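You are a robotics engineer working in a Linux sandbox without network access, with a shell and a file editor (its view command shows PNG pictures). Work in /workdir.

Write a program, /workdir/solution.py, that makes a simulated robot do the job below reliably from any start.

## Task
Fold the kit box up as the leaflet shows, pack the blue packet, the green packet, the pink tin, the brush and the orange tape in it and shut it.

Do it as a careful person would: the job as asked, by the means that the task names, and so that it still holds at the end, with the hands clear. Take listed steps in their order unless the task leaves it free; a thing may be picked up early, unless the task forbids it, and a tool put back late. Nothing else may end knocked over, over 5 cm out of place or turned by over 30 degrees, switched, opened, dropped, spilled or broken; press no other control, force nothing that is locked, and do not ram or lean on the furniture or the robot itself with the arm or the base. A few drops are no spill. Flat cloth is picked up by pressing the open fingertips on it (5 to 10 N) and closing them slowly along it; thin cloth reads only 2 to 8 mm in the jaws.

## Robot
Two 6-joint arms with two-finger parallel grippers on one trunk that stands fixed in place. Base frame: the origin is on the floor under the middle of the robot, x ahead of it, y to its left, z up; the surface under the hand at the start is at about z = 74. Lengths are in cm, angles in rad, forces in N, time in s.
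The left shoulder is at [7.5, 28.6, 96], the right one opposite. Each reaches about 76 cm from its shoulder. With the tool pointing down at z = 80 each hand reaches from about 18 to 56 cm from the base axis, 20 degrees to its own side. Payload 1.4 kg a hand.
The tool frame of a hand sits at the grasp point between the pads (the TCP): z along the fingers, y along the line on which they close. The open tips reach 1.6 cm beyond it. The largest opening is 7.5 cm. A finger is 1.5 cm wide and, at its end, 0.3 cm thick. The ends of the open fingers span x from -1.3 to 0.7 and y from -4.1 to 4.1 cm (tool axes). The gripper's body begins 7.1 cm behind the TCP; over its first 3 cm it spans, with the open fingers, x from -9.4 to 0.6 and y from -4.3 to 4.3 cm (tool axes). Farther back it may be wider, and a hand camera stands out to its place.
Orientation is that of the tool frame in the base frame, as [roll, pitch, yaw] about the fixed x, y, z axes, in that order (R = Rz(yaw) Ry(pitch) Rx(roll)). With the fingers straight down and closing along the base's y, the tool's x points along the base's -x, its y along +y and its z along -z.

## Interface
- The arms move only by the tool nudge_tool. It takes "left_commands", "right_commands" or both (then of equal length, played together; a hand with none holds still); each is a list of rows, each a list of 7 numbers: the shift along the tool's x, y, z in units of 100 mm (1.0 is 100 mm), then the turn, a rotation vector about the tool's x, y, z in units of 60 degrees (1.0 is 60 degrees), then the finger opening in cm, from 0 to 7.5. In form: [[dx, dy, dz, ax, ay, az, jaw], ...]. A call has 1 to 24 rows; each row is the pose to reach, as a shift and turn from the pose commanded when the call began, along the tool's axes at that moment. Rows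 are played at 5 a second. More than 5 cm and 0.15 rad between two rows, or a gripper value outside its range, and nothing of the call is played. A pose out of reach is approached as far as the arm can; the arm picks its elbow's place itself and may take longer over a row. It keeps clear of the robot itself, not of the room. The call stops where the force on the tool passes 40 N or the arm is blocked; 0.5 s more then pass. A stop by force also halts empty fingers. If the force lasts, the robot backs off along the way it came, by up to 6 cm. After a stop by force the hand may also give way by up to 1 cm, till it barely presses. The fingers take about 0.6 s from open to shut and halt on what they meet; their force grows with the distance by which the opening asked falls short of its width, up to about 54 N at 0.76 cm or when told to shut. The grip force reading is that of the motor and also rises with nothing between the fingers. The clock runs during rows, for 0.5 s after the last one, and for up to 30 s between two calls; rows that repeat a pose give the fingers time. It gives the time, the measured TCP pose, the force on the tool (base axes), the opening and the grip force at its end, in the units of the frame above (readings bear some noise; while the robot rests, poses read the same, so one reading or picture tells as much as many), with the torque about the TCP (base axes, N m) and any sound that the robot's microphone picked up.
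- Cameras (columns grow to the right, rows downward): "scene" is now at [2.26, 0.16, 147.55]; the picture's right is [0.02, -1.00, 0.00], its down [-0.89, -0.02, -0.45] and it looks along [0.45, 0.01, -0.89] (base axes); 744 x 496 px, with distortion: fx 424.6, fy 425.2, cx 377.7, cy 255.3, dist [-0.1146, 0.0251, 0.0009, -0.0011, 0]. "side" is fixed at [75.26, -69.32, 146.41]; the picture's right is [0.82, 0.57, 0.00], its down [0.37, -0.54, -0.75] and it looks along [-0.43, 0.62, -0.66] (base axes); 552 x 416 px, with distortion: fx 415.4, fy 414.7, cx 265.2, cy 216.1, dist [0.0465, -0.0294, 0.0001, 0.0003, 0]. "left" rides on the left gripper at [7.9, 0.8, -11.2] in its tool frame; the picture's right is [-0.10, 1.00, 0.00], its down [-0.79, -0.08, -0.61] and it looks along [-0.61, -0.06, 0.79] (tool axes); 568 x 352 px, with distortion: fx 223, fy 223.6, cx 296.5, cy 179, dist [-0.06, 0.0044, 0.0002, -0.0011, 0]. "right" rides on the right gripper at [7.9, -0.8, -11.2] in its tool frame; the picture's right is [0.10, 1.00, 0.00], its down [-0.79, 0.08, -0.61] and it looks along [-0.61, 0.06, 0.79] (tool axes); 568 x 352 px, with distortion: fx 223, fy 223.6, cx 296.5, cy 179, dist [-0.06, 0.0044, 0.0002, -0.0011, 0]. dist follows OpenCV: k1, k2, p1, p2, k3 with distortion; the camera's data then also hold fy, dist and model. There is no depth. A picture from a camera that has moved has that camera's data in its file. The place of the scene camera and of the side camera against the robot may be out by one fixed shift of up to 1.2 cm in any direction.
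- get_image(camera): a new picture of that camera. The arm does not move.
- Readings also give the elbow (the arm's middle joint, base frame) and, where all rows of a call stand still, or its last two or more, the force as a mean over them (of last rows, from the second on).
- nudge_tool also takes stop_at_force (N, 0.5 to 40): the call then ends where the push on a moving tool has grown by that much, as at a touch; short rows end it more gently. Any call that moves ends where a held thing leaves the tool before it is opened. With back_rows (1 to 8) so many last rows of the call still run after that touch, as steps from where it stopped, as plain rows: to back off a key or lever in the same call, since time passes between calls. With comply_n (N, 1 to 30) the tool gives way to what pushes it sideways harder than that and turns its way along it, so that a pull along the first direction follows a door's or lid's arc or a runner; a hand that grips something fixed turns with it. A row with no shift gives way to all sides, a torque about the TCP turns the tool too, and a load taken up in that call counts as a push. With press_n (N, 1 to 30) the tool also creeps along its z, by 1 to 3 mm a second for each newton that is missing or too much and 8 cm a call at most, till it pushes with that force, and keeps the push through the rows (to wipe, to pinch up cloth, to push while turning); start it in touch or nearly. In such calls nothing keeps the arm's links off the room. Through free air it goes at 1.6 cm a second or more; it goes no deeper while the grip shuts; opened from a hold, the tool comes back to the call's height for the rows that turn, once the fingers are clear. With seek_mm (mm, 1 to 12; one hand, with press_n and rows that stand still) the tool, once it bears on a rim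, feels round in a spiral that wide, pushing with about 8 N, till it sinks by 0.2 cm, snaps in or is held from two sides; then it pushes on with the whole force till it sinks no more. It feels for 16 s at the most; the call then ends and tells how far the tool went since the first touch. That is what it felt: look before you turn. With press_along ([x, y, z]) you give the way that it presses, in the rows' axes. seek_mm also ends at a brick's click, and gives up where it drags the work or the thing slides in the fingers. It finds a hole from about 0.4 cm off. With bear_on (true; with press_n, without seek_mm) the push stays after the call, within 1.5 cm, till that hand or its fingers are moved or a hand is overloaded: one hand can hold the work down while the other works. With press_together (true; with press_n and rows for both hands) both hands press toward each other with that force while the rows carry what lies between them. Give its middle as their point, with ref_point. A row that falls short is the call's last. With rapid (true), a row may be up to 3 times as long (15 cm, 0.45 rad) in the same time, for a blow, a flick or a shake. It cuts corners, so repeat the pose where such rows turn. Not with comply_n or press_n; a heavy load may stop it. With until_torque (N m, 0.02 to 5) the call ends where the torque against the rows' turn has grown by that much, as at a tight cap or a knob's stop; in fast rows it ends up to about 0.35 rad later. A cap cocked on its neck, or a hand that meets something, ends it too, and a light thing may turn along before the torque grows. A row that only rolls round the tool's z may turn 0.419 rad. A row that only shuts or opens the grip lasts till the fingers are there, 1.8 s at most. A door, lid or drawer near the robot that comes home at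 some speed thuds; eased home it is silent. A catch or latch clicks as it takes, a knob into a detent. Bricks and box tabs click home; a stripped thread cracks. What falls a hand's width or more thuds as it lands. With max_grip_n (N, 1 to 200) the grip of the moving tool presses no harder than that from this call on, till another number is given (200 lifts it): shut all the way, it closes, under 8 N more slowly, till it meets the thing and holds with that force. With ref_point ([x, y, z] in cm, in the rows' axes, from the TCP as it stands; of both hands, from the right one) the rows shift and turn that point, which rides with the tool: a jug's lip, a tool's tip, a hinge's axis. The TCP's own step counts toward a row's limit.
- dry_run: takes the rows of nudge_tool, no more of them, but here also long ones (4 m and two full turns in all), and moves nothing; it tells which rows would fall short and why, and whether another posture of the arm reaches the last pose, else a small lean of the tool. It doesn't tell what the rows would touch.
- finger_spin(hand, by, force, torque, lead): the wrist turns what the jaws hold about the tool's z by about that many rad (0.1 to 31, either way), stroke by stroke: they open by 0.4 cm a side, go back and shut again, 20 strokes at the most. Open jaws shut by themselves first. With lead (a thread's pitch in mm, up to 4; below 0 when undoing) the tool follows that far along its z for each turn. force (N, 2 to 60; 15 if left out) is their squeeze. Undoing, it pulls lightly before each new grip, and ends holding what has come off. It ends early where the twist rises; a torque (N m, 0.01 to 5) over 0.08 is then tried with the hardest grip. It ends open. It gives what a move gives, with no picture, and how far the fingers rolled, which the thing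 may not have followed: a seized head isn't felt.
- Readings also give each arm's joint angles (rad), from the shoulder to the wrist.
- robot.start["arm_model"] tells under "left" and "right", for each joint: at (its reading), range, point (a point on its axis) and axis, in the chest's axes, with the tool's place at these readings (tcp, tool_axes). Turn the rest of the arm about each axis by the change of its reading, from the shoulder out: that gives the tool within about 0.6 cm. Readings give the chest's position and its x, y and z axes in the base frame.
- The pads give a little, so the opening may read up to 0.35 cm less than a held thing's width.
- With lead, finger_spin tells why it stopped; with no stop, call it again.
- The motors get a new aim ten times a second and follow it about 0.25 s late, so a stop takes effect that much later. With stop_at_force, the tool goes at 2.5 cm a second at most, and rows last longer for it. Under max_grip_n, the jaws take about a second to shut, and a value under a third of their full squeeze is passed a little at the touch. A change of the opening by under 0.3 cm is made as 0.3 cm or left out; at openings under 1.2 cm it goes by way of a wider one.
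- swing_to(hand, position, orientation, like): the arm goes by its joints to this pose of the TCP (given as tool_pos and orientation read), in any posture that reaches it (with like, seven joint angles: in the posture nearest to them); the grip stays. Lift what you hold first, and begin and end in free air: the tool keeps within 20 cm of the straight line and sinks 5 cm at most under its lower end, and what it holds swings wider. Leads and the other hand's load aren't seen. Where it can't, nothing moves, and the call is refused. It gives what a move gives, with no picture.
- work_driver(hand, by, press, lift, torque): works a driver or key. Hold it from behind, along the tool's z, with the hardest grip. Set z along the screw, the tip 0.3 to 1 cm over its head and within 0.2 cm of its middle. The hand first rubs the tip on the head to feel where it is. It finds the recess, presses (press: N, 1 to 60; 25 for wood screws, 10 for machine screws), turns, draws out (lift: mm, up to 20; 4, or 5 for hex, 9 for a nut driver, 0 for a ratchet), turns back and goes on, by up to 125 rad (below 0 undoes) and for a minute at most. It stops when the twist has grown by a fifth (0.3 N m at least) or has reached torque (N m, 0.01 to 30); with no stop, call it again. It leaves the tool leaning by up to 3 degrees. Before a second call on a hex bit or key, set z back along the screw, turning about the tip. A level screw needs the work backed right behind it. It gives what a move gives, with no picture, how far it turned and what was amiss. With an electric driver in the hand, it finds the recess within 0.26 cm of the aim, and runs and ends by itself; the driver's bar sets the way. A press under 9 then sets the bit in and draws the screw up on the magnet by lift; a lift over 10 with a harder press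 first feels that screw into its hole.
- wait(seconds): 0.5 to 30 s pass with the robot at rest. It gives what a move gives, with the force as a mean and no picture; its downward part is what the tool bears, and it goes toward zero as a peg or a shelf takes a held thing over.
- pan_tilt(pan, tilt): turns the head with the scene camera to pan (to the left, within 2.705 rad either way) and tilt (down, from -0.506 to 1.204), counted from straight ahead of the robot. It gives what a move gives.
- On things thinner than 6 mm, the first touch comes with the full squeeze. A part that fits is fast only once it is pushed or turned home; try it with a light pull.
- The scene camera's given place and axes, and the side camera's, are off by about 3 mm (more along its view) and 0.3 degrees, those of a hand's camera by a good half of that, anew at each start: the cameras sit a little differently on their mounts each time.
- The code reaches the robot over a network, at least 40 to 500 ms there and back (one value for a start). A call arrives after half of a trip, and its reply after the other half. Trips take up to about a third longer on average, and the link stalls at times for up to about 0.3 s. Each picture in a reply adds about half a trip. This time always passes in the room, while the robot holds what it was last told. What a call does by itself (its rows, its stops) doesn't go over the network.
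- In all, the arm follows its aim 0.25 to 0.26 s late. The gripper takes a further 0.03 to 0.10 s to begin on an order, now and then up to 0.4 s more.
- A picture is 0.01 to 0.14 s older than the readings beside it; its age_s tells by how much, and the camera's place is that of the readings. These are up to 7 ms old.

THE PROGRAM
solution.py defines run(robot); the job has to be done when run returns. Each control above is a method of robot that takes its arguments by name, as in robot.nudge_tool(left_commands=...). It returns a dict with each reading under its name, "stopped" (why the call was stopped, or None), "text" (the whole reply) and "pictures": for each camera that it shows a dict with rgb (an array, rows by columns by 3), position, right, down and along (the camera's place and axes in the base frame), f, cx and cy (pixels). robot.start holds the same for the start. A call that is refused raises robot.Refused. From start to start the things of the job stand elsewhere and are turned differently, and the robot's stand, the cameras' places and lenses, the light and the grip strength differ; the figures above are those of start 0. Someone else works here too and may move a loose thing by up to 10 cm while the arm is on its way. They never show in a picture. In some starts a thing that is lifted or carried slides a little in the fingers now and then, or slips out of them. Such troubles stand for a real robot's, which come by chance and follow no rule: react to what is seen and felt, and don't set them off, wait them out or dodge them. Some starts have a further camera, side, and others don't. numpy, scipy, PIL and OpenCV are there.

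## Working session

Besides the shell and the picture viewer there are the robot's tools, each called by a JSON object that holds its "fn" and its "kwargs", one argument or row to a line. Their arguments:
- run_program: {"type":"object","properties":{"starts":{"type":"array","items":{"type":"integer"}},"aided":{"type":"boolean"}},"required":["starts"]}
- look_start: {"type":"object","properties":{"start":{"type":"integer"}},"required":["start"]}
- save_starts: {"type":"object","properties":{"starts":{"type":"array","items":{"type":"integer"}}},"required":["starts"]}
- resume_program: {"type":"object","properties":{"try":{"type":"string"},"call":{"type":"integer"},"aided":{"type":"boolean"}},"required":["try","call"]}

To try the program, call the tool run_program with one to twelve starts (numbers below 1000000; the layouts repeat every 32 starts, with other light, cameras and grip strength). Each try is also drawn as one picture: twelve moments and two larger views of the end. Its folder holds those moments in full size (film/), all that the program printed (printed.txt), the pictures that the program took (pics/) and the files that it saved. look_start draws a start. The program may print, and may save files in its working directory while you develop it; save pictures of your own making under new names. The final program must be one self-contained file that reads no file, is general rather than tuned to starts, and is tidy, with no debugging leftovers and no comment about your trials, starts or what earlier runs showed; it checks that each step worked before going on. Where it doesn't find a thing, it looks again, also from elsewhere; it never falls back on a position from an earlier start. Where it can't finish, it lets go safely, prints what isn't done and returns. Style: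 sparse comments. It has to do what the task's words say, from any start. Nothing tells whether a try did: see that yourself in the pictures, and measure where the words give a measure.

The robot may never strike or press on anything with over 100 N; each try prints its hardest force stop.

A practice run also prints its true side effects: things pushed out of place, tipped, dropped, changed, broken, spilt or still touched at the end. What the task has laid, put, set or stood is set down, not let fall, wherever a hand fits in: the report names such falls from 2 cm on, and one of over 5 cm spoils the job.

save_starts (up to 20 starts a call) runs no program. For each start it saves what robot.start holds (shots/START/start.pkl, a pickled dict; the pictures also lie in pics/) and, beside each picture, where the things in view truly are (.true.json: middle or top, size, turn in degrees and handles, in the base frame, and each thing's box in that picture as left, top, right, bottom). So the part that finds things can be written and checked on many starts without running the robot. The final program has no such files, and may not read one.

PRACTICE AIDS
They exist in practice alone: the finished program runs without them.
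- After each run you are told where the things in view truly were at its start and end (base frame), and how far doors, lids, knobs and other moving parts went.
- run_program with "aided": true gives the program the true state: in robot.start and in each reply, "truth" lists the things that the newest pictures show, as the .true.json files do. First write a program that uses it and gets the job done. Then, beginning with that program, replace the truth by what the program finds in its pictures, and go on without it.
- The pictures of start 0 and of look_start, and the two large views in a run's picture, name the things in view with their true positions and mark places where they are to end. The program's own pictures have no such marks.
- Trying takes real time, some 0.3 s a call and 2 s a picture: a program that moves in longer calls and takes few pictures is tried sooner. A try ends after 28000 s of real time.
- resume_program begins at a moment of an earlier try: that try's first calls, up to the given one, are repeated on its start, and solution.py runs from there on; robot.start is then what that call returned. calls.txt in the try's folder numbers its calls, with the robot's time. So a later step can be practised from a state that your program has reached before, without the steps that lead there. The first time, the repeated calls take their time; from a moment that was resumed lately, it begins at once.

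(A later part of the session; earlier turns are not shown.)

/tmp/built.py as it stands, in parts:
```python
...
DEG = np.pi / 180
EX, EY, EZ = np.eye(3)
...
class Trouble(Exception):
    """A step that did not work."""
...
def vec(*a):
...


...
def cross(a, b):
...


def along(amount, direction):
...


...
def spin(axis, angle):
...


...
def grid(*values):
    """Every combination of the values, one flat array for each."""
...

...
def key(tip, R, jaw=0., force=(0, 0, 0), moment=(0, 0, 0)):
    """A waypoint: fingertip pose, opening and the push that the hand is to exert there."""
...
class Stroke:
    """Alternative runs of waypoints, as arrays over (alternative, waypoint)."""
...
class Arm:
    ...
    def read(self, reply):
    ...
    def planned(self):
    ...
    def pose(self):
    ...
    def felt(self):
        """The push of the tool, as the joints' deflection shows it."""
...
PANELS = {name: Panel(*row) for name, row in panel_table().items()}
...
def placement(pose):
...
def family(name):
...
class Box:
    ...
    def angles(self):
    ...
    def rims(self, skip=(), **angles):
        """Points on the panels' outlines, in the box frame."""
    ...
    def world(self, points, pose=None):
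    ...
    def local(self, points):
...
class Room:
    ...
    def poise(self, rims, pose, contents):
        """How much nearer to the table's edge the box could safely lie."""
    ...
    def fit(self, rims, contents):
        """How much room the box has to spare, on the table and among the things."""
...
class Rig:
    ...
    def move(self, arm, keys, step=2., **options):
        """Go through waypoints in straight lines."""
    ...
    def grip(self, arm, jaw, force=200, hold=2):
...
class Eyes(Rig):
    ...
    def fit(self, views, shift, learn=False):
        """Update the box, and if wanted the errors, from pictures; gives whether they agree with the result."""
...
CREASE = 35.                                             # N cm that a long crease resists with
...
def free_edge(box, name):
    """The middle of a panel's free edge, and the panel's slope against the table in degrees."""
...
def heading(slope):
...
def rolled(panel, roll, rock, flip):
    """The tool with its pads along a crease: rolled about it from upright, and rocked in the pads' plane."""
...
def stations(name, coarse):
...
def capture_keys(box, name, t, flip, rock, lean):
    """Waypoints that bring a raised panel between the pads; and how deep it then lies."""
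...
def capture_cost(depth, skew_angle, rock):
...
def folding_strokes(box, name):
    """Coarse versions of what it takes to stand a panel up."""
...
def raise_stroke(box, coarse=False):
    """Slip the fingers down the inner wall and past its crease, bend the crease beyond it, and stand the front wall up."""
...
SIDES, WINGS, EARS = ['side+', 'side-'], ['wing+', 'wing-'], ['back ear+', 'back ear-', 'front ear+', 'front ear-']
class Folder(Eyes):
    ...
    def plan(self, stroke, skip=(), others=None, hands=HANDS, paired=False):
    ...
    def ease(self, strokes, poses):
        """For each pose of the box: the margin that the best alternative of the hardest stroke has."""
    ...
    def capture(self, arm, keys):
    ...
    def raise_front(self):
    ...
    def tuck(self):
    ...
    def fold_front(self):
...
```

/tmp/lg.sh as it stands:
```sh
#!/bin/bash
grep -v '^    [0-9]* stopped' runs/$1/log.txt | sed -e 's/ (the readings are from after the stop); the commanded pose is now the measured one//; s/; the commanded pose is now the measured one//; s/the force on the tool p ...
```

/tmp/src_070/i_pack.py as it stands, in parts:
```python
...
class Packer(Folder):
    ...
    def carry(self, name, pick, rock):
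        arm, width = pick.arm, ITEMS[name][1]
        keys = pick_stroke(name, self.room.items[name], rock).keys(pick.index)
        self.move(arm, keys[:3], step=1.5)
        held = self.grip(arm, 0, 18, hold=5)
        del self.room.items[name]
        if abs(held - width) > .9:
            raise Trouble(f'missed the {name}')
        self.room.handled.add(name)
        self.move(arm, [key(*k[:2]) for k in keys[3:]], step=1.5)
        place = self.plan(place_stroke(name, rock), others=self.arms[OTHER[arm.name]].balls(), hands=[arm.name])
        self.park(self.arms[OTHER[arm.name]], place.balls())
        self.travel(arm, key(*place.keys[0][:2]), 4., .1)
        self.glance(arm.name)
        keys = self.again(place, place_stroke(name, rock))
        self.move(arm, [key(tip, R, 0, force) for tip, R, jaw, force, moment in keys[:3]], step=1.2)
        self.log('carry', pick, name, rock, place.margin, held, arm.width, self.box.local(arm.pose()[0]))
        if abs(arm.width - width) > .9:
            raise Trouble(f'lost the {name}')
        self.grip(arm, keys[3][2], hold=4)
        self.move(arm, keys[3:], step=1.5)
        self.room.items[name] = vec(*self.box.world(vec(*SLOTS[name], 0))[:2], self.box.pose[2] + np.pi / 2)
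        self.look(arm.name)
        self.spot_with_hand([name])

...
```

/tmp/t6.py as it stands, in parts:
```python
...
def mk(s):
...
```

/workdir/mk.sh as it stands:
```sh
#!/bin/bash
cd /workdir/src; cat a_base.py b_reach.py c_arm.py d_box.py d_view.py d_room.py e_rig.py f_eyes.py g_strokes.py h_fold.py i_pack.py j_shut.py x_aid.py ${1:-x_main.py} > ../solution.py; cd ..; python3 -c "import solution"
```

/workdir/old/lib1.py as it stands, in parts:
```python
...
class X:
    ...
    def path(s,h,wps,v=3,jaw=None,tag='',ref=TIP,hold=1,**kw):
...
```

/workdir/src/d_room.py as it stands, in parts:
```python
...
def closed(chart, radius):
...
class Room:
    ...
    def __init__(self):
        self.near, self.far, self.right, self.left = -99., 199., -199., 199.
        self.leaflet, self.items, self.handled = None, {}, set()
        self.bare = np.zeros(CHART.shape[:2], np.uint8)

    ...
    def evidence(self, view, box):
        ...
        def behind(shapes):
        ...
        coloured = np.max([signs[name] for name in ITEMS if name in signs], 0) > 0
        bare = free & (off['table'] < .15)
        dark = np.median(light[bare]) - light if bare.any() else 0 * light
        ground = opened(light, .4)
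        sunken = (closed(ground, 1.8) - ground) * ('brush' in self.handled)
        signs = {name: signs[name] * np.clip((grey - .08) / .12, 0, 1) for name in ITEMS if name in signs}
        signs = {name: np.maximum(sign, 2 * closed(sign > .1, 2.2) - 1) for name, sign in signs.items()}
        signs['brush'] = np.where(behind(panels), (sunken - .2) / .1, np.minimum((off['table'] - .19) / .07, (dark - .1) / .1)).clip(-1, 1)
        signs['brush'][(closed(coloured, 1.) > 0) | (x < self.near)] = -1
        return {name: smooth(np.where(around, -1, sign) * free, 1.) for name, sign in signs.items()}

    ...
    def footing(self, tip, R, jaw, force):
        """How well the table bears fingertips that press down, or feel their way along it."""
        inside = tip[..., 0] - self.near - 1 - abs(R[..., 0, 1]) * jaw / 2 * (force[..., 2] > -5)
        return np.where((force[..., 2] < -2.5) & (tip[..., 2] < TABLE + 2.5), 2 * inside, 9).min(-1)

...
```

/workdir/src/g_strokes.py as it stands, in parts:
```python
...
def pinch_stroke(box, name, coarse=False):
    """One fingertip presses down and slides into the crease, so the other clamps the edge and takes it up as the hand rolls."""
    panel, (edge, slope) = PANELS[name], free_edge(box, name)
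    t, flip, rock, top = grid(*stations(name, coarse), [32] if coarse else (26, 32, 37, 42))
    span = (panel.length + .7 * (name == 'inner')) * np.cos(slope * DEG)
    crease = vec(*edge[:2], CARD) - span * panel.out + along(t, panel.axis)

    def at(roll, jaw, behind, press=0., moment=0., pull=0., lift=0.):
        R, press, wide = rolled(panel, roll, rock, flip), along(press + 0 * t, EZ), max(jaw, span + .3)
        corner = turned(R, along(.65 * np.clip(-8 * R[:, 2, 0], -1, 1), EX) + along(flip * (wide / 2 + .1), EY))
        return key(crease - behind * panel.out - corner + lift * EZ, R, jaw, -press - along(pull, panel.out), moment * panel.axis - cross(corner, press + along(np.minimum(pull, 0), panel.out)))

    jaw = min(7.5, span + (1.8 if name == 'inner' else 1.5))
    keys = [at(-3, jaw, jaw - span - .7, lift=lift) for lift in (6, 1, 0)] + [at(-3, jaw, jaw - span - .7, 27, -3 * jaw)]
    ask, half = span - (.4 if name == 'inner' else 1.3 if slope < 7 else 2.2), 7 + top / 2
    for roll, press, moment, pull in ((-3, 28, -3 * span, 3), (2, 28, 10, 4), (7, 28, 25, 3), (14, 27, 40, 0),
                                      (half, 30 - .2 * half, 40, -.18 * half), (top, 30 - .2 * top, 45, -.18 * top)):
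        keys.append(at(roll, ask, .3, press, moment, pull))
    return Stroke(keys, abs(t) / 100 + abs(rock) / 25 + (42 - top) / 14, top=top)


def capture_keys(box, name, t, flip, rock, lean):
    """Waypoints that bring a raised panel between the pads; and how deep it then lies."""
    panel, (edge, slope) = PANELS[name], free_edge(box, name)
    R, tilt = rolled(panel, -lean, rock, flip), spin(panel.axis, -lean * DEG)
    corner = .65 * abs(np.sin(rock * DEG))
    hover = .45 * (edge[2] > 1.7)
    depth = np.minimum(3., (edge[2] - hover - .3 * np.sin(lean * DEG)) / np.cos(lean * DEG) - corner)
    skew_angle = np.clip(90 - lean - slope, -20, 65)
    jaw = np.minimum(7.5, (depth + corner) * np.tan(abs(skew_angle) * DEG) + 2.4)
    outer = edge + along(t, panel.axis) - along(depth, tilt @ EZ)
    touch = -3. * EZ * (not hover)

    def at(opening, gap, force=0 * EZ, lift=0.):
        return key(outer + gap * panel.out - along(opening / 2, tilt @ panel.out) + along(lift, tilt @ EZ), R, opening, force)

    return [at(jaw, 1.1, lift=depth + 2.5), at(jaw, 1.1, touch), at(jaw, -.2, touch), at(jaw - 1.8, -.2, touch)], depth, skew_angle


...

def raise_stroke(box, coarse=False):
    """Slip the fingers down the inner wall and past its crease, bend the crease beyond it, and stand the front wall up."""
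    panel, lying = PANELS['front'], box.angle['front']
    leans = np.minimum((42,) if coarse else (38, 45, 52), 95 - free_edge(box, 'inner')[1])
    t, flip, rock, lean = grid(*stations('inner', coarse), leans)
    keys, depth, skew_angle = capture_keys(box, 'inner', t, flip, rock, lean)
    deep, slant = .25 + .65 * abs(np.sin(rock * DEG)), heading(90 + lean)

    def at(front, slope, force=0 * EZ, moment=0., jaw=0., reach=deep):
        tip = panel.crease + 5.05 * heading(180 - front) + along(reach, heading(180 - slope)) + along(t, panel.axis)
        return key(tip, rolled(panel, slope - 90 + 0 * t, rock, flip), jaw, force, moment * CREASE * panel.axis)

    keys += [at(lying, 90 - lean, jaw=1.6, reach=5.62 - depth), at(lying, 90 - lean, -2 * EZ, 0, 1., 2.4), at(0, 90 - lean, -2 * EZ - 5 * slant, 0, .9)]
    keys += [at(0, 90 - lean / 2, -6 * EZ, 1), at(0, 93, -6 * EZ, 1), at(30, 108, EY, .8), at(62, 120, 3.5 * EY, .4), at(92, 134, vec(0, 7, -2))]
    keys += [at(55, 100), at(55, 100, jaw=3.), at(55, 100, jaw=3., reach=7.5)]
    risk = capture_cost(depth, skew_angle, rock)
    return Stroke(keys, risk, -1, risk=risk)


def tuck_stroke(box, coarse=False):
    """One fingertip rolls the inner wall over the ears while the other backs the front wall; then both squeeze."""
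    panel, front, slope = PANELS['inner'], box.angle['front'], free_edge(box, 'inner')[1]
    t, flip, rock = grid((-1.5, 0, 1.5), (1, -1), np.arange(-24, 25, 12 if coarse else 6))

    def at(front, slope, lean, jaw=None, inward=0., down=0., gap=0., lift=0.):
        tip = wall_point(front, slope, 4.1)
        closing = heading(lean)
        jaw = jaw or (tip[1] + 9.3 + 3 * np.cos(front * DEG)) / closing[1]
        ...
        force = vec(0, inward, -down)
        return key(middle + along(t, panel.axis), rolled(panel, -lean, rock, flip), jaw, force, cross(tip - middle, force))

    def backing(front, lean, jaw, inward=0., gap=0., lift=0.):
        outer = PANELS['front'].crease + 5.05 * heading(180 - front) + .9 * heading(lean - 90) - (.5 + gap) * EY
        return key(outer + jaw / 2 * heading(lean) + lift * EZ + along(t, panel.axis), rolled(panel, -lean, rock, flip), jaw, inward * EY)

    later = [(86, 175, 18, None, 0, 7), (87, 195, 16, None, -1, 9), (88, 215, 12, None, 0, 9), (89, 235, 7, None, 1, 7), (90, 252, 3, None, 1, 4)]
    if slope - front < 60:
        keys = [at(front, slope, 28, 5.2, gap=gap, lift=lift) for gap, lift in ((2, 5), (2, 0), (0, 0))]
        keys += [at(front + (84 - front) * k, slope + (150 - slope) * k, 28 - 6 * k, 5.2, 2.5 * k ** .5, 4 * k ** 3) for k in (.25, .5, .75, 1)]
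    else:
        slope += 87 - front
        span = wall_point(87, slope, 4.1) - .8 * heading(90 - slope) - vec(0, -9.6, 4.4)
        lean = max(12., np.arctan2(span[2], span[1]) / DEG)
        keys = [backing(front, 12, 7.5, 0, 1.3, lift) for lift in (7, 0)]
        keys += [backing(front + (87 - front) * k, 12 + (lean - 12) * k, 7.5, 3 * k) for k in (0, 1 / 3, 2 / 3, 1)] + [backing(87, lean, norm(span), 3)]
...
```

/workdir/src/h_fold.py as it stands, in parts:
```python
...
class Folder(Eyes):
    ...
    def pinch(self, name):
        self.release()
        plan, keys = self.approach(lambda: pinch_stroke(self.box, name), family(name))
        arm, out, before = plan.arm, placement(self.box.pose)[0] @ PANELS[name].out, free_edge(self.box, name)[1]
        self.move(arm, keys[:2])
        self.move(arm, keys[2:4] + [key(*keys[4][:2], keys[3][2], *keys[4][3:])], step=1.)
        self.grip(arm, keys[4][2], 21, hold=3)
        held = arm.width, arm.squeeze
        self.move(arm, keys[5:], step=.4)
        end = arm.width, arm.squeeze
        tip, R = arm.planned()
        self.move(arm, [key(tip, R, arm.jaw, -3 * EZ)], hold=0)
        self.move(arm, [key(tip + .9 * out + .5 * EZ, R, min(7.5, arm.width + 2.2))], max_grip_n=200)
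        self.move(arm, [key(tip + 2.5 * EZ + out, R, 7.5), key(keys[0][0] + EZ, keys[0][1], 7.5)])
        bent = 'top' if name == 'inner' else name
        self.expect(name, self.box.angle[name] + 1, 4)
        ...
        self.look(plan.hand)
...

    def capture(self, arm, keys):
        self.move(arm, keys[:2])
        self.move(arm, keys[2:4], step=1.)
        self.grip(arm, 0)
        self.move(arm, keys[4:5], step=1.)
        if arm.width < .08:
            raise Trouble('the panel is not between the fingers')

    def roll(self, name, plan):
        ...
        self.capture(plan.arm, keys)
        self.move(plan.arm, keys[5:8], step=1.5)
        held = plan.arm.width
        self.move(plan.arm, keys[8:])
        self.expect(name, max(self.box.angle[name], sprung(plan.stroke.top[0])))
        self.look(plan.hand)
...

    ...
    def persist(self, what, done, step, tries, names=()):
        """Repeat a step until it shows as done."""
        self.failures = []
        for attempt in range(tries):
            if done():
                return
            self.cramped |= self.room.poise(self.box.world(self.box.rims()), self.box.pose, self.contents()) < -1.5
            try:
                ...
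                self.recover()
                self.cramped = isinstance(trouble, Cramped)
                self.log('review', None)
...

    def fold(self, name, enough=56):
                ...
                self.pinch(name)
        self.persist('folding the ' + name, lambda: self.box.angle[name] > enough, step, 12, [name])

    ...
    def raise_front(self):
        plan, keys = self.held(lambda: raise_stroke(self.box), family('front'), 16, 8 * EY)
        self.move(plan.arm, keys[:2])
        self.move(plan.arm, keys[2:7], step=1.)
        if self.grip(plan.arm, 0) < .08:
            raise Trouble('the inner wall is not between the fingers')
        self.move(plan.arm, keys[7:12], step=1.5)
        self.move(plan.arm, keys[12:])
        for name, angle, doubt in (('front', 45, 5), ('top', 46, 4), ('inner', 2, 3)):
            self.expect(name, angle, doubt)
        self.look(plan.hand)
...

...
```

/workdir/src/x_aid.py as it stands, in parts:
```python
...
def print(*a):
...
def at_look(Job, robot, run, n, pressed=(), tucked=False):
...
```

```bash
cd /workdir; cat > /tmp/ed1.py <<'EOF'
import sys; sys.path.append('/tmp'); from sub import *
R_ = '/workdir/src/d_room.py'; P_ = '/workdir/src/i_pack.py'
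# pinch
sub(G, """    jaw = min(7.5, span + (1.8 if name == 'inner' else 1.5))
    keys = [at(-3, jaw, jaw - span - .7, lift=lift) for lift in (6, 1, 0)] + [at(-3, jaw, jaw - span - .7, 27, -3 * jaw)]
    ask, half = span - (.4 if name == 'inner' else 1.3 if slope < 7 else 2.2), 7 + top / 2
    for roll, press, moment, pull in ((-3, 28, -3 * span, 3), (2, 28, 10, 4), (7, 28, 25, 3), (14, 27, 40, 0),
""", """    jaw, snug = min(7.5, span + (1.8 if name == 'inner' else 1.5)), span + .45
    keys = [at(-3, jaw, jaw - span - .7, lift=lift) for lift in (6, 1, 0)]
    keys += [at(-3, jaw, jaw - span - .7, 12, -1.3 * jaw), at(-3, snug, .3, 12, -1.3 * span), at(-3, snug, .3, 28, -3 * span, 3)]
    ask, half = span - (1.3 if slope < 7 or name == 'inner' else 2.2), 7 + top / 2
    for roll, press, moment, pull in ((2, 28, 10, 4), (7, 28, 25, 3), (14, 27, 40, 0),
""")
sub(H, """        self.move(arm, keys[2:4] + [key(*keys[4][:2], keys[3][2], *keys[4][3:])], step=1.)
        self.grip(arm, keys[4][2], 21, hold=3)
        held = arm.width, arm.squeeze
        self.move(arm, keys[5:], step=.4)
        end = arm.width, arm.squeeze
        tip, R = arm.planned()
        self.move(arm, [key(tip, R, arm.jaw, -3 * EZ)], hold=0)
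        self.move(arm, [key(tip + .9 * out + .5 * EZ, R, min(7.5, arm.width + 2.2))], max_grip_n=200)
        self.move(arm, [key(tip + 2.5 * EZ + out, R, 7.5), key(keys[0][0] + EZ, keys[0][1], 7.5)])
""", """        self.move(arm, keys[2:6], step=1., max_grip_n=21)
        self.grip(arm, keys[6][2], 21, hold=3)
        held = arm.width, arm.squeeze
        self.move(arm, keys[6:], step=.4)
        end = arm.width, arm.squeeze
        (tip, R), jaw = arm.planned(), min(7.5, arm.width + 2.2)
        self.grip(arm, min(7.5, arm.width + .8), hold=1)
        self.move(arm, [key(tip + .3 * out, R, arm.jaw, -3 * EZ), key(tip + .9 * out + .5 * EZ, R, jaw)])
        self.move(arm, [key(tip + 2.5 * EZ + out, R, 7.5), key(keys[0][0] + EZ, keys[0][1], 7.5)])
""")
# capture
sub(G, """    return [at(jaw, 1.1, lift=depth + 2.5), at(jaw, 1.1, touch), at(jaw, -.2, touch), at(jaw - 1.8, -.2, touch)], depth, skew_angle
""", """    keys = [at(jaw, 1.1, lift=lift) for lift in (depth + 2.5, .3 * (not hover))]
    return keys + [at(jaw, 1.1, touch), at(jaw, -.2, touch), at(jaw - 1.8, -.2, touch)], depth, skew_angle
""")
sub(H, """        self.move(arm, keys[2:4], step=1.)
        self.grip(arm, 0)
        self.move(arm, keys[4:5], step=1.)
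""", """        self.move(arm, keys[2:5], step=1.)
        self.grip(arm, 0)
        self.move(arm, keys[5:6], step=1.)
""")
sub(H, """        self.move(plan.arm, keys[5:8], step=1.5)
        held = plan.arm.width
        self.move(plan.arm, keys[8:])
""", """        self.move(plan.arm, keys[6:9], step=1.5)
        held = plan.arm.width
        self.move(plan.arm, keys[9:])
""")
# raise
s = open(G).read(); a = s.index('def raise_stroke'); b = s.index('def tuck_stroke')
open(G, 'w').write(s[:a] + '''def raise_stroke(box, coarse=False):
    """Roll the inner wall up, pushing it toward the box so that the crease beyond it bends; then stand the front wall up."""
    panel, lying = PANELS['front'], box.angle['front']
    leans = np.minimum((38,) if coarse else (30, 38, 45), 95 - free_edge(box, 'inner')[1])
    t, flip, rock, lean = grid(*stations('inner', coarse), leans)
    keys, depth, skew_angle = capture_keys(box, 'inner', t, flip, rock, lean)

    def at(front, slope, force=0 * EZ, moment=0., jaw=0., reach=5.62 - depth):
        offset = along(reach, heading(180 - slope))
        tip = panel.crease + 5.05 * heading(180 - front) + offset + along(t, panel.axis)
        return key(tip, rolled(panel, slope - 90 + 0 * t, rock, flip), jaw, force, moment * CREASE * panel.axis - cross(offset, force))

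    push = vec(0, 8.5, -1.5)
    keys += [at(lying, 90 - lean), at(0, 90 - lean, push, .5)] + [at(0, slope, push, .8) for slope in (90 - lean / 2, 90, 105, 120)]
    keys += [at(30, 120, EY, .8), at(62, 124, 3.5 * EY, .4), at(92, 134, vec(0, 7, -2))]
    keys += [at(55, 105), at(55, 105, jaw=3.), at(55, 105, jaw=3., reach=7.5)]
    risk = capture_cost(depth, skew_angle, rock)
    return Stroke(keys, risk, -1, risk=risk)


''' + s[b:])
sub(G, "if slope - front < 60:", "if slope - front < 82:")
sub(H, """family('front'), 16, 8 * EY)
        self.move(plan.arm, keys[:2])
        self.move(plan.arm, keys[2:7], step=1.)
        if self.grip(plan.arm, 0) < .08:
            raise Trouble('the inner wall is not between the fingers')
        self.move(plan.arm, keys[7:12], step=1.5)
        self.move(plan.arm, keys[12:])
        for name, angle, doubt in (('front', 45, 5), ('top', 46, 4), ('inner', 2, 3)):
""", """family('front'), 18, 8 * EY)
        self.capture(plan.arm, keys)
        self.move(plan.arm, keys[6:14], step=1.)
        self.move(plan.arm, keys[14:])
        for name, angle, doubt in (('front', 46, 5), ('top', 46, 4), ('inner', 10, 6)):
""")
# footing
sub(R_, "inside = tip[..., 0] - self.near - 1 - abs(R[..., 0, 1]) * jaw / 2 * (force[..., 2] > -5)", "inside = tip[..., 0] - self.near - 1.5 - abs(R[..., 0, 1]) * jaw / 2")
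# persist
sub(H, "self.cramped = isinstance(trouble, Cramped)", "self.cramped = isinstance(trouble, Cramped) or len(self.failures) % 3 == 0")
sub(H, "lambda: self.box.angle[name] > enough, step, 12, [name])", "lambda: self.box.angle[name] > enough, step, 20, [name])")
# stowed brush
sub(R_, "self.leaflet, self.items, self.handled = None, {}, set()", "self.leaflet, self.items, self.handled, self.stowed = None, {}, set(), set()")
sub(R_, "signs['brush'][(closed(coloured, 1.) > 0) | (x < self.near)] = -1", "signs['brush'][(closed(coloured, 1.) > 0) | (x < self.near) | ('brush' in self.stowed) & ~behind(panels[:1])] = -1")
sub(P_, """        self.grip(arm, keys[3][2], hold=4)
""", """        self.grip(arm, keys[3][2], hold=4)
        self.room.stowed.add(name)
""")
sub(P_, """        self.room.handled.add(name)
""", """        self.room.handled.add(name)
        self.room.stowed.discard(name)
""")
EOF
python3 /tmp/ed1.py && ./mk.sh; ls /tmp/*.py | tr '\n' ' '; cat /tmp/t6.py; cat /tmp/full.py
```

```text
/tmp/a.py /tmp/built.py /tmp/col.py /tmp/crop.py /tmp/e.py /tmp/e1.py /tmp/e10.py /tmp/e11.py /tmp/e12.py /tmp/e2.py /tmp/e3.py /tmp/e4.py /tmp/e5.py /tmp/e6.py /tmp/e7.py /tmp/e8.py /tmp/e9.py /tmp/ed1.py /tmp/ev.py /tmp/full.py /tmp/l.py /tmp/l2.py /tmp/lid.py /tmp/lid2.py /tmp/p.py /tmp/p1.py /tmp/p2.py /tmp/p2b.py /tmp/p3.py /tmp/p4.py /tmp/p5.py /tmp/pick.py /tmp/probe.py /tmp/ps.py /tmp/rect.py /tmp/sighted.py /tmp/sub.py /tmp/t.py /tmp/t1.py /tmp/t10.py /tmp/t11.py /tmp/t2.py /tmp/t20.py /tmp/t3.py /tmp/t4.py /tmp/t5.py /tmp/t6.py /tmp/t7.py /tmp/t9.py /tmp/top.py exec(open('/tmp/full.py').read())
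np.set_printoptions(precision=1,suppress=True,linewidth=200)
def mk(s):
    job=Job(Fake(cam.start(s))); p,r=pickle.load(open('/tmp/room%d.pkl'%s,'rb')); job.room.__dict__.update(r); job.box=Box(p); return job
if __name__=='__main__':
  for s in (4,7,16,20,29):
    job=mk(s); print(s,job.room.near,job.box.pose/vec(1,1,DEG),{n[:4]:p[:2] for n,p in job.room.items.items()})
    st=folding_strokes(job.box,'side+'); rims=job.box.rims()
    for yaw in (0,15,30,45,60):
        xs,ys=grid(np.arange(38,56,1.),np.arange(-24,25,3))
        poses=np.c_[xs,ys,0*xs+yaw*DEG]
        com=np.array([job.box.world(rims,p)[:,0].mean()-job.room.near for p in poses])
        room=np.array([job.room.fit(job.box.world(rims,p),p,[]) for p in poses])
        e=job.ease(st,poses)
        out=[]
        for lim in (4,6,8):
            k=(com>=lim)&(room>=0)
            if k.any():
                i=np.flatnonzero(k)[e[k].argmax()]; out.append('com%d: %s e%.1f'%(lim,poses[i,:2],e[i]))
        print('  yaw',yaw,' | '.join(out))
import sys,time,pickle; sys.path.insert(0,'/workdir'); sys.path.insert(0,'/tmp')
_t=open('/tmp/ev.py').read().replace("'a_base b_reach c_arm d_box d_view d_room e_rig f_eyes'","'a_base b_reach c_arm d_box d_view d_room e_rig f_eyes g_strokes h_fold i_pack j_shut'").replace('job=Eyes(','job=Job(')
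exec(_t)
def state(run,n,s=27):
    D=look(run,n); job=Job(Fake(cam.start(s))); job.box=Box(D['fit'][0]); job.box.angle=dict(D['fit'][1]); job.room.__dict__.update(D['room']); job.room.items=dict(D['items']); job.error,job.spread=D['error'],D['spread']
    for h in HANDS: job.arms[h].__dict__.update(D['arms'][h])
    job.log=lambda *a: None
    return job,D
```

```bash
cd /workdir; cat > /tmp/ed2.py <<'EOF'
import sys; sys.path.append('/tmp'); from sub import *
sub(H, "self.cramped = isinstance(trouble, Cramped) or len(self.failures) % 3 == 0", "self.cramped = isinstance(trouble, Cramped)")
sub(H, """        self.failures = []
        for attempt in range(tries):
            if done():
                return
""", """        self.failures, patience = [], 3
        for attempt in range(tries):
            if done():
                return
            if len(self.failures) >= patience:
                self.cramped, patience = True, patience + 3
""")
EOF
python3 /tmp/ed2.py; ./mk.sh; ls /tmp/room*.pkl | wc -l; cat > /tmp/t12.py <<'EOF'
exec(open('/tmp/t6.py').read().split("if __name__")[0])
import os
for s in range(32):
    if not os.path.exists('/tmp/room%d.pkl'%s): continue
    job=mk(s); r=job.room
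    if r.leaflet[0]-r.near>46: continue
    out=[]
    xs,ys,ws=grid(np.arange(-12,13,2.),np.arange(-9,10,3),[0]); poses=job.box.pose+np.c_[xs,ys,ws]; rims=job.box.rims()
    ok=np.array([(r.poise(job.box.world(rims,p),p,[])>=0)&(r.fit(job.box.world(rims,p),[])>=min(0,r.fit(job.box.world(rims),[]))) for p in poses])
    for n in SIDES:
        e=job.ease(folding_strokes(job.box,n),poses[ok]); out.append('%s here %.1f best %.1f at %s'%(n,job.ease(folding_strokes(job.box,n),job.box.pose[None])[0],e.max(),poses[ok][e.argmax(),:2]))
    print(s,'near %.0f leaf %.0f'%(r.near,r.leaflet[0]),job.box.pose/vec(1,1,DEG),out)
EOF
time python3 /tmp/t12.py
```

```text
19
1 near 25 leaf 66 [ 44.6 -15.5  18. ] ['side+ here -5.9 best 2.3 at [ 34.6 -15.5]', 'side- here 2.3 best 2.3 at [ 40.6 -18.5]']
3 near 29 leaf 73 [44.7  6.4 29. ] ['side+ here 2.3 best 2.3 at [38.7  0.4]', 'side- here 0.9 best 2.3 at [42.7  9.4]']
4 near 35 leaf 81 [47.6 -4.   2. ] ['side+ here -9.0 best -3.7 at [41.6 -1. ]', 'side- here -9.0 best -0.1 at [53.6 -4. ]']
5 near 28 leaf 73 [ 44.1   7.2 -14. ] ['side+ here -4.4 best 1.8 at [38.1  1.2]', 'side- here 0.8 best 2.3 at [46.1 10.2]']
7 near 34 leaf 75 [50.3 -6.7 18. ] ['side+ here -5.0 best -0.2 at [42.3  2.3]', 'side- here -0.9 best 0.9 at [52.3  2.3]']
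8 near 24 leaf 66 [44.3 -9.2 20. ] ['side+ here -2.7 best 2.3 at [32.3 -9.2]', 'side- here 2.3 best 2.3 at [ 40.3 -12.2]']
9 near 24 leaf 65 [45.4  5.5 38. ] ['side+ here 2.3 best 2.3 at [33.4 -3.5]', 'side- here 2.3 best 2.3 at [35.4 -3.5]']
11 near 29 leaf 71 [49.5 -1.9 13. ] ['side+ here -5.9 best 2.3 at [37.5  4.1]', 'side- here 2.3 best 2.3 at [47.5  7.1]']
12 near 24 leaf 66 [40.5 -7.   1. ] ['side+ here -3.8 best 2.3 at [32.5 -4. ]', 'side- here -2.7 best 2.3 at [ 44.5 -10. ]']
16 near 34 leaf 74 [50.7 -9.8 23. ] ['side+ here -7.6 best 0.9 at [42.7 -3.8]', 'side- here -1.3 best 1.3 at [ 48.7 -12.8]']
20 near 34 leaf 78 [50.6 -3.9 19. ] ['side+ here -4.2 best -0.6 at [42.6 -3.9]', 'side- here 0.5 best 0.9 at [54.6 -3.9]']
21 near 20 leaf 58 [39.3 18.6  6. ] ['side+ here -3.6 best 2.3 at [27.3  9.6]', 'side- here 0.2 best 2.3 at [41.3  9.6]']
22 near 24 leaf 67 [ 46.  -13.7 -20. ] ['side+ here -1.0 best 2.3 at [ 34.  -22.7]', 'side- here 2.3 best 2.3 at [ 40.  -22.7]']
24 near 19 leaf 60 [ 34.5 -12.3  24. ] ['side+ here 2.3 best 2.3 at [ 28.5 -21.3]', 'side- here 1.5 best 2.3 at [ 36.5 -15.3]']
27 near 29 leaf 67 [44.3 -5.6  5. ] ['side+ here -5.2 best 0.2 at [36.3 -2.6]', 'side- here -3.4 best 2.3 at [48.3 -8.6]']
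28 near 25 leaf 67 [40.6 -6.8 -5. ] ['side+ here -2.2 best 2.3 at [ 32.6 -15.8]', 'side- here -2.3 best 2.3 at [ 44.6 -15.8]']
29 near 34 leaf 75 [ 52.3 -10.4  14. ] ['side+ here -8.8 best -1.8 at [42.3 -1.4]', 'side- here -1.1 best -0.1 at [ 50.3 -10.4]']
30 near 30 leaf 71 [  46.6    8.4 -176. ] ['side+ here 0.3 best 2.3 at [48.6  5.4]', 'side- here -8.0 best 1.5 at [36.6  5.4]']
real	0m13.529s
user	0m12.985s
sys	0m0.465s
```

```bash
cd /workdir; cat > /tmp/p6.py <<'EOF'

class Trial(Dev, Job):
    pass


def run(robot):
    job = at_look(Trial, robot, '089_start15', 424, SIDES)
    try:
        job.fold_front()
    except Exception:
        import traceback; print(traceback.format_exc()[-600:])
EOF
./mk.sh /tmp/p6.py
```

```text
(no output)
```

{"fn": "resume_program", "kwargs": {
  "try": "089_start15",
  "call": 424,
  "aided": true
}}

```text
start 15: the program ran to its end; ended at 1114 s after 162 calls; force stops 0; side effects: none; picture: runs/097_start15/film.png
truly, at the start (base frame, cm): kit box middle [42.2, -1.2, 74.1], turned -21.0 degrees; blue packet middle [33.6, -26.2, 74.9], turned 51.0 degrees; kit box inside top [42.3, -1.1, 74.3], turned -21.0 degrees; green packet middle [45.7, -33.4, 74.9], turned 141.0 degrees; pink tin middle [54.9, -23.4, 74.8], turned -99.0 degrees; brush middle [40.7, 37.8, 74.9], turned -4.0 degrees; orange tape middle [50.8, 57.0, 74.9], turned 40.0 degrees; kit box left front ear middle [26.1, -7.5, 74.1], turned to -0.0 degrees (shut 90.0, open 0.0); kit box wall top middle [36.9, -14.8, 74.1], turned to -0.0 degrees (shut 90.0, open 0.0); kit box front wall middle [37.9, -12.2, 74.1], turned to -0.0 degrees (shut 90.0, open 0.0); kit box inner wall middle [35.8, -17.5, 74.1], turned to -0.0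 degrees (shut 90.0, open 0.0); kit box left side middle [30.4, 3.4, 74.1], turned to 0.0 degrees (shut 90.0, open 0.0); kit box left back ear middle [34.7, 14.3, 74.1], turned to 0.0 degrees (shut 90.0, open 0.0); kit box right front ear middle [49.7, -16.8, 74.1], turned to -0.0 degrees (shut 90.0, open 0.0); kit box left lid wing middle [39.9, 24.7, 74.1], turned to 0.0 degrees (shut 90.0, open 0.0); kit box right side middle [54.1, -5.9, 74.1], turned to 0.0 degrees (shut 90.0, open 0.0)
truly, at the end (base frame, cm): kit box middle [45.1, 2.3, 74.2], turned -4.0 degrees; blue packet middle [33.6, -26.2, 74.9], turned 51.0 degrees; kit box inside top [45.1, 2.4, 74.3], turned -4.0 degrees; green packet middle [45.7, -33.4, 74.9], turned 141.0 degrees; pink tin middle [54.9, -23.4, 74.8], turned -99.0 degrees; brush middle [30.2, 43.0, 74.9], turned 24.0 degrees; kit box wall top middle [44.6, -6.6, 79.3], turned to 84.5 degrees (shut 90.0, open 0.0); kit box inner wall middle [44.6, -6.2, 76.8], turned to 94.7 degrees (shut 90.0, open 0.0); kit box front wall middle [44.6, -6.9, 76.7], turned to 89.5 degrees (shut 90.0, open 0.0); kit box left front ear middle [37.3, -6.1, 76.8], turned to 89.6 degrees (shut 90.0, open 0.0); kit box right front ear middle [51.8, -7.0, 76.8], turned to 89.6 degrees (shut 90.0, open 0.0); kit box right back ear middle [53.1, 11.0, 76.8], turned to 82.0 degrees (shut 90.0, open 0.0); kit box lid middle [46.6, 25.1, 74.1], turned to 0.4 degrees (shut 90.0, open 0.0); kit box back wall middle [45.9, 14.0, 74.2], turned to -0.5 degrees (shut 90.0, open 0.0); kit box right lid wing middle [58.3, 24.7, 74.2], turned to 0.4 degrees (shut 90.0, open 0.0); kit box left side middle [35.0, 2.9, 76.7], turned to 89.0 degrees (shut 90.0, open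 0.0)
truly, parts that move: kit box left front ear turns from 90 (shut) to 0 (open) degrees: -0 at the start, -0 to 95.5 on the way, 89.6 at the end; kit box wall top turns from 90 (shut) to 0 (open) degrees: -0 at the start, -0 to 87.2 on the way, 84.5 at the end; kit box front wall turns from 90 (shut) to 0 (open) degrees: -0 at the start, -0 to 90.7 on the way, 89.5 at the end; kit box inner wall turns from 90 (shut) to 0 (open) degrees: -0 at the start, -0 to 109.8 on the way, 94.7 at the end; kit box left side turns from 90 (shut) to 0 (open) degrees: 0 at the start, 0 to 89 on the way, 89 at the end; kit box left back ear turns from 90 (shut) to 0 (open) degrees: 0 at the start, 0 to 88.5 on the way, 88.5 at the end; kit box right front ear turns from 90 (shut) to 0 (open) degrees: -0 at the start, -0 to 92.9 on the way, 89.6 at the end; kit box left lid wing turns from 90 (shut) to 0 (open) degrees: 0 at the start, 0 to 0.2 on the way, 0.2 at the end
```

```bash
cd /workdir; /tmp/lg.sh 097_start15 | head -90
```

```text
443 872s raise r m0.6 | [46 3 -3.] [0.6 0.6 -0.2] fro 44/45 top 48/40 inn 54/52 s+ 85~86 fe+ 86/84 be+ 82/82 s- 88~87 fe- 88/88 be- 88~88
453 891s tuck r m1.1 -0.06 [-0.4 -8.1 1.8] 1.54 46.5 | [46 3 -3.] [0.6 0.7 -0.2] fro 42/89 top 52/74 inn 56/172 bac 0/4 fe+ 85/90
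454 894s rock r m1.1 1.32 | [46 3 -3.] [0.6 0.6 -0.2] top 52/70 inn 56/175
455 896s rock r m1.1 0.84 | [46 3 -3.] [0.6 0.7 -0.2] inn 56/180 bac 0/1
460 904s stroke r m1.1 9 0.9 [-0.2 -8.7 3.5] [0.1 -0.3 -20.9] | [46 3 -3.] [0.6 0.7 -0.2] top 52/73
465 913s stroke r m1.1 12 1.06 [-0.3 -8.6 3.5] [-0 -0.4 -25.5] | [46 3 -3.] [0.6 0.7 -0.2] top 52/70 inn 56/175
470 922s stroke r m1.1 7 1.04 [-0 -8.5 1.4] [-0.4 -0.8 -12.4] | [46 3 -3.] [0.6 0.7 -0.2] inn 56/179
475 931s stroke r m1.1 12 1.34 [-0.2 -8.4 0.7] [-0.2 -1.3 -15.7] | [46 3 -3.] [0.6 0.7 -0.2] inn 56/175
480 936s tucked r m1.1 False False | [46 3 -3.] [0.7 0.6 -0.1] fro 52/52 top 46/48 inn 110/111 fe+ 85/84
491 954s tuck r m3.2 -0.71 [-0.3 -8.8 0.9] 0.87 50.1 | [46 3 -3.] [0.6 0.6 0.8] fro 52/90 top 42/72 inn 110/180 bac 0/-2 fe+ 85/90
496 963s stroke r m3.2 9 1.4 [-0.3 -8.4 0.7] [-0.7 -1.6 -13.3] | [46 3 -3.] [0.6 0.6 0.8] inn 110/174
501 972s stroke r m3.2 12 1.37 [-0.2 -8.4 0.7] [-0.8 -1.8 -16.3] | [46 3 -3.] [0.6 0.6 0.8] 
506 981s stroke r m3.2 7 1.4 [-0.1 -8.4 0.7] [-0.7 -1.5 -9.5] | [46 3 -3.] [0.6 0.6 0.8] 
511 990s stroke r m3.2 12 1.43 [-0.1 -8.3 0.7] [-0.7 -1.7 -15.8] | [46 3 -3.] [0.6 0.6 -0.2] 
516 995s tucked r m3.2 False False | [46 3 -3.] [0.6 0.6 -0.2] fro 52/52 top 46/48 inn 110/112 fe+ 85/84
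525 1010s tuck r m1.1 -0.25 [-0.2 -8.7 1 ] 0.87 49.9 | [46 3 -3.] [0.6 0.6 0.8] fro 52/90 top 42/71 inn 109/180 fe+ 85/90
530 1019s stroke r m1.1 9 1.34 [-0.3 -8.4 0.7] [-0.3 -1.5 -12.3] | [46 3 -3.] [0.6 0.7 0.8] inn 109/175
535 1028s stroke r m1.1 12 1.2 [-0.1 -8.4 1.7] [-0.3 -1 -19.3] | [46 3 -3.] [0.6 0.7 0.8] 
540 1038s stroke r m1.1 7 1.34 [-0 -8.4 1.3] [-0.5 -1.2 -12.8] | [46 3 -3.] [0.6 0.7 0.8] 
545 1047s stroke r m1.1 12 1.4 [-0.1 -8.3 0.8] [-0.7 -1.5 -17.2] | [46 3 -3.] [0.6 0.7 0.8] 
550 1053s tucked r m1.1 False False | [46 3 -3.] [0.7 0.7 0.8] fro 52/52 top 46/48 inn 111/112 fe+ 85/84
560 1069s tuck r m3.1 -0.63 [-0.3 -8.7 0.9] 0.87 50.1 | [46 3 -3.] [0.6 0.6 0.7] fro 52/90 top 42/71 inn 110/180 lid 0/3 fe+ 85/90
565 1078s stroke r m3.1 9 0.87 [-0.2 -8.5 0.7] [-0.8 -1.4 -14.1] | [46 3 -3.] [0.6 0.6 0.7] lid 0/0
570 1086s stroke r m3.1 12 0.87 [-0.2 -8.6 0.8] [-0.8 -1.5 -16.5] | [46 3 -3.] [0.6 0.6 0.7] top 42/74
575 1096s stroke r m3.1 7 0.92 [-0.2 -8.6 0.7] [-0.6 -1.2 -10.3] | [46 3 -3.] [0.6 0.6 0.7] 
 580 heard: click, click
580 1105s stroke r m3.1 12 0.95 [0.1 -8.6 1.9] [-0.7 -1 -20.6] | [46 3 -3.] [0.6 0.6 0.7] top 42/85
585 1110s tucked r m3.1 True True | [46 3 -3.] [0.6 0.5 0.7] fro 89/90 top 76/84 inn 175/179 fe- 93/90
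```

```bash
cd /workdir; for s in 1 2 4 13 14; do echo == $s; /tmp/lg.sh 089_start$s 150 | grep -E 'raise|tuck|rock|stroke r|stroke l|click' | sed 's/| \[[^]]*\] \[[^]]*\]//; s/| \[[^]]*\]//' | head -16; done
```

```text
== 1
386 804s raise r m2.6  fro 46/45 top 46/47 inn 48/48 fe+ 86/94
395 821s tuck r m5.1 -0.55 [-0.3 -8.9 1.4] 0.84 48.3  fro 43/90 top 47/72 inn 52/180 fe+ 86/90
 400 heard: click, click
400 829s stroke r m5.1 9 0.92 [0.2 -8.8 0.6] [-1 -0.1 -10.7]  top 47/85
405 834s tucked r m5.1 True True  fro 89/90 top 75/84 inn 176/179 fe+ 94/90
== 2
420 844s raise r m2.1  fro 44/46 top 45/44 inn 46/44 s+ 81~86 fe- 88/108
429 861s tuck r m5.1 -0.36 [-0.3 -8.1 2 ] 2.11 51.0  fro 42/89 top 46/94 inn 50/161 fe+ 79/90 fe- 88/90
430 864s rock r m5.1 0.83  top 46/72 inn 50/180
 435 heard: click, click
435 872s stroke r m5.1 9 0.92 [-0.3 -8.7 3 ] [0.6 0.6 -21.4]  top 46/80
440 878s tucked r m5.1 True True  fro 89/90 top 76/80 inn 176/179 s+ 90~86 fe+ 86/90 s- 90~85
== 4
397 802s raise r m2.2  fro 45/46 top 45/45 inn 47/46 fe+ 83/102
406 820s tuck r m3.7 -0.45 [-0.3 -8.2 2 ] 1.96 48.0  fro 40/89 top 45/95 inn 55/160 fe+ 84/90
407 822s rock r m3.7 0.85  top 45/71 inn 55/180
412 831s stroke r m3.7 9 1.31 [-0.3 -8.5 1.1] [0.7 -0.4 -14.1]  inn 55/174
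440 880s tuck r m3.5 -0.61 [-0.5 -9.1 0.4] 0.83 51.8  fro 47/90 top 58/72 inn 112/180 s+ 85/88 fe+ 86/90 s- 85/88
 445 heard: click, click
445 889s stroke r m3.5 9 0.95 [0.3 -8.9 0.6] [-0.1 -0.1 -12.6]  top 58/86
450 894s tucked r m3.5 True True  fro 90/90 top 82/85 inn 188/179 s+ 90/89 s- 90/89
== 13
370 693s raise r m2.6  fro 46/46 top 44/45 inn 45/45
379 708s tuck r m5.1 -0.34 [-0.1 -8.3 2.2] 1.79 60.3  fro 43/89 top 44/93 inn 51/161 fe+ 84/90
380 710s rock r m5.1 1.1  top 44/70 inn 51/174 bac 0/3 fe- 88/91
385 718s stroke r m5.1 9 1.27 [-0.1 -8.6 1.9] [0.6 0.2 -17 ]  bac 0/-0
390 726s stroke r m5.1 12 1.29 [-0.1 -8.6 1.8] [0.5 0.3 -21.1]  top 44/72
 395 heard: click, click
395 735s stroke r m5.1 7 0.93 [-0 -8.7 -0.1] [-0.2 -0.6 -6.3]  top 44/83 inn 51/180
400 740s tucked r m5.1 True True  fro 89/90 top 77/83 inn 175/179 s- 90~82
 raise Trouble(what + ' is not done')
== 14
419 960s raise r m2.6  fro 45/46 top 44/44 inn 46/45
428 981s tuck r m4.9 -0.53 [-0.2 -9.1 4.7] 0.0 34.3  fro 42/69 top 44/99 inn 51/105 fe+ 86/88
433 986s tucked r m4.9 False False  fro 47/48 top 62/54 inn 116/58 fe+ 86/85
442 1005s tuck r m5.0 -0.23 [-0.4 -9.2 3.6] 0.23 50.4  fro 46/88 top 61/5 inn 115/4 fe+ 86/89
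447 1010s tucked r m5.0 False False  fro 50/48 top 11/30 inn 31/31 fe+ 87/85
457 1032s tuck r m5.0 -0.69 [-0.6 -8.2 1.8] 2.02 48.7  fro 48/89 top 11/95 inn 34/160 fe+ 86/90
458 1035s rock r m5.0 0.84  top 11/72 inn 34/180
 463 heard: click, click
463 1045s stroke r m5.0 9 0.92 [0.2 -8.7 -0.1] [-0.2 -0.3 -9.9]  top 11/83
468 1050s tucked r m5.0 True True  fro 89/90 top 77/82 inn 175/179 s- 91/89
```

```bash
cd /workdir; cat > /tmp/t13.py <<'EOF'
exec(open('/tmp/t6.py').read().split("if __name__")[0])
job=mk(1); job.room.near=20; job.room.leaflet=vec(80,0,0)
def palm(rock0):
    t,flip,lean=grid((3,5,7),(1,-1),[0])
    R0=rolled(PANELS['front'],lean,0*t,flip)
    R=R0@spin(EY,-rock0*DEG+0*t)
    if (R[:,2,0]<0).all(): R=R0@spin(EY,rock0*DEG+0*t)
    tip=vec(0,-8.8,1.8)+along(t,R0[:,:,0])
    return Stroke([key(tip,R,0)])
for rock in (22,26,30):
  s=palm(rock); print('rock',rock, s.R[0,0][:,0], s.R[0,0][:,2])
  for yaw in (-20,0,20,40,180):
    out=[]
    for y in (-10,0,10):
        xs=np.arange(32,53,5.); poses=np.c_[xs,0*xs+y,0*xs+yaw*DEG]
        out.append(job.ease([s],poses))
    print('  ',yaw,*out)
EOF
python3 /tmp/t13.py; ls start0/pics; ls runs/097_start15/film | head -20
```

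```text
rock 22 [-0.9  0.   0.4] [-0.4  0.  -0.9]
000_left.json
000_left.png
000_right.json
000_right.png
000_scene.json
000_scene.png
000_side.json
000_side.png
00_838s.png
01_843s.png
02_853s.png
03_872s.png
04_925s.png
05_937s.png
06_990s.png
07_995s.png
08_1051s.png
09_1053s.png
10_1110s.png
11_1114s.pngTraceback (most recent call last):
  File "/tmp/t13.py", line 16, in <module>
    out.append(job.ease([s],poses))
               ~~~~~~~~^^^^^^^^^^^
  File "/tmp/built.py", line 1568, in ease
    margin = np.minimum(margin, np.minimum(2 * floor_gap(tip, tool, jaw).min(2) + 1, (1.3 - abs(np.diff(q, axis=2)).max((2, 3))) * 6))
                                                                                            ~~~~~~~~~~~~~~~~~~~~~~~~~~~^^^^^^^^
    return umr_maximum(a, axis, None, out, keepdims, initial, where)
ValueError: zero-size array to reduction operation maximum which has no identity
```

```bash
cd /workdir; sed -i 's/return Stroke(\[key(tip,R,0)\])/return Stroke([key(tip,R,0)]*2)/' /tmp/t13.py; sed -i 's/^job=mk(1)/floor_gap=lambda t,R,j: 9+0*t[...,0]\njob=mk(1)/' /tmp/t13.py; python3 /tmp/t13.py
```

```text
rock 22 [-0.9  0.   0.4] [-0.4  0.  -0.9]
   -20 [7.8 7.8 7.8 6.9 2.1] [ 7.8  7.8  7.8  3.9 -0.8] [ 7.8  7.   3.1  0.7 -0.9]
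   0 [ 7.8  7.8  7.5  3.3 -5. ] [ 7.8  7.8  4.6  0.  -4.6] [ 7.1  4.8  0.7 -4.1 -7.8]
   20 [ 7.8  7.8  4.8 -0.5 -5.1] [ 7.8  5.3  1.4 -2.2 -4.9] [ 7.8  4.3 -0.  -2.3 -3.5]
   40 [ 7.8  6.7  2.3 -4.7 -7.2] [ 6.   2.2 -2.6 -5.8 -9. ] [ 7.8  7.3  4.9  1.3 -2.6]
   180 [ 7.1  4.8  0.7 -4.1 -7.8] [ 7.8  7.8  4.6  0.  -4.6] [ 7.8  7.8  7.5  3.3 -5. ]
rock 26 [-0.9  0.   0.4] [-0.4  0.  -0.9]
   -20 [7.8 7.8 7.8 5.7 0.8] [ 7.8  7.8  7.3  2.8 -4.1] [ 7.8  6.3  2.9  1.  -0.7]
   0 [ 7.8  7.8  5.6  1.2 -6. ] [ 7.8  7.1  3.2 -5.5 -5.9] [ 7.5  3.6 -1.2 -5.  -9. ]
   20 [ 7.8  6.3  2.6 -6.2 -6.3] [ 6.6  4.2  1.9 -1.  -4.2] [ 7.5  3.3 -0.5 -2.1 -3.5]
   40 [ 7.8  4.8  0.2 -5.6 -8.6] [ 3.9  0.5 -2.5 -5.8 -9. ] [ 7.8  7.8  5.1  1.6 -2.2]
   180 [ 7.5  3.6 -1.2 -5.  -9. ] [ 7.8  7.1  3.2 -5.5 -5.9] [ 7.8  7.8  5.6  1.2 -6. ]
rock 30 [-0.9  0.   0.5] [-0.5  0.  -0.9]
   -20 [ 7.8  7.8  7.7  3.9 -2.3] [ 7.8  7.8  6.3  1.7 -4.2] [ 7.8  5.6  3.2  1.1 -0.6]
   0 [ 7.8  7.1  3.6 -1.6 -6. ] [ 7.8  5.3  1.  -6.1 -7.3] [ 6.4  2.4 -5.5 -6.  -9. ]
   20 [ 7.6  4.4  0.2 -7.1 -7.7] [ 6.6  4.5  2.3 -0.5 -3.6] [ 6.7  2.4 -0.4 -2.1 -3.5]
   40 [ 6.1  2.7 -3.  -6.6 -9. ] [ 3.   0.4 -2.5 -5.7 -8.9] [ 7.8  7.8  5.2  1.8 -2.2]
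   180 [ 6.4  2.4 -5.5 -6.  -9. ] [ 7.8  5.3  1.  -6.1 -7.3] [ 7.8  7.1  3.6 -1.6 -6. ]
```

View /workdir/runs/097_start15/film/04_925s.png

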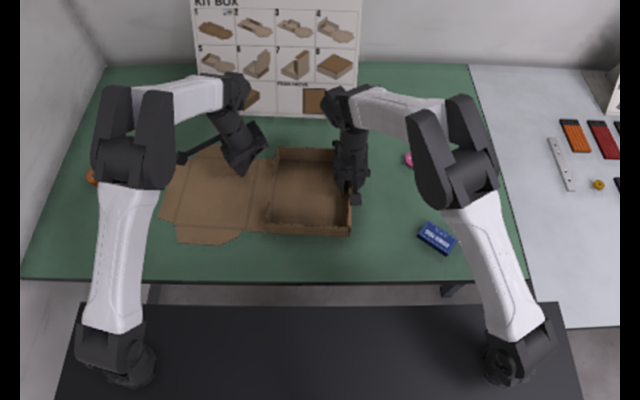

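```bash
cd /workdir; cat > /tmp/p7.py <<'EOF'

class Trial(Dev, Job):
    def tell(self, what, arm):
        T = self.robot.angles(); R0 = placement(self.box.pose)[0]; tip, R = arm.pose(); Rl = R0.T @ R
        print(self.robot.n, what, 'f/t/i %.0f %.1f %.1f' % (T['front'], T['top'], T['inner']), 'w %.2f sq %.0f' % (arm.width, arm.squeeze), self.box.local(tip), 'z', Rl[:, 2].round(2).tolist(), 'F', R0.T @ arm.felt())
        if 'click' in self.heard: raise KeyboardInterrupt

    def seat(self, plan, foot, R):
        arm, u = plan.arm, placement(self.box.pose)[0][:, 0]
        tip = arm.pose()[0]
        self.tell('start', arm)
        for rocking in range(7):
            if arm.width > 1.0:
                self.move(arm, [key(tip, R, 0, up * EZ, moment * u) for moment, up in ((110, 3), (-90, -5), (0, 0))], step=.5)
                self.tell('rock', arm)
        tip = arm.pose()[0]
        for P, M in ((20, 0), (30, 0), (30, -100), (30, -180), (30, -250), (30, 100), (30, -200), (0, 0)):
            self.move(arm, [key(tip, R, 0, -P * EZ, M * u)], step=1., hold=4)
            self.tell('P%d M%d' % (P, M), arm)
        raise KeyboardInterrupt


def run(robot):
    job = at_look(Trial, robot, '089_start15', 424, SIDES)
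    try:
        job.raise_front(); job.tuck()
    except KeyboardInterrupt:
        pass
    except Exception:
        import traceback; print(traceback.format_exc()[-600:])
EOF
./mk.sh /tmp/p7.py
```

```text
(no output)
```

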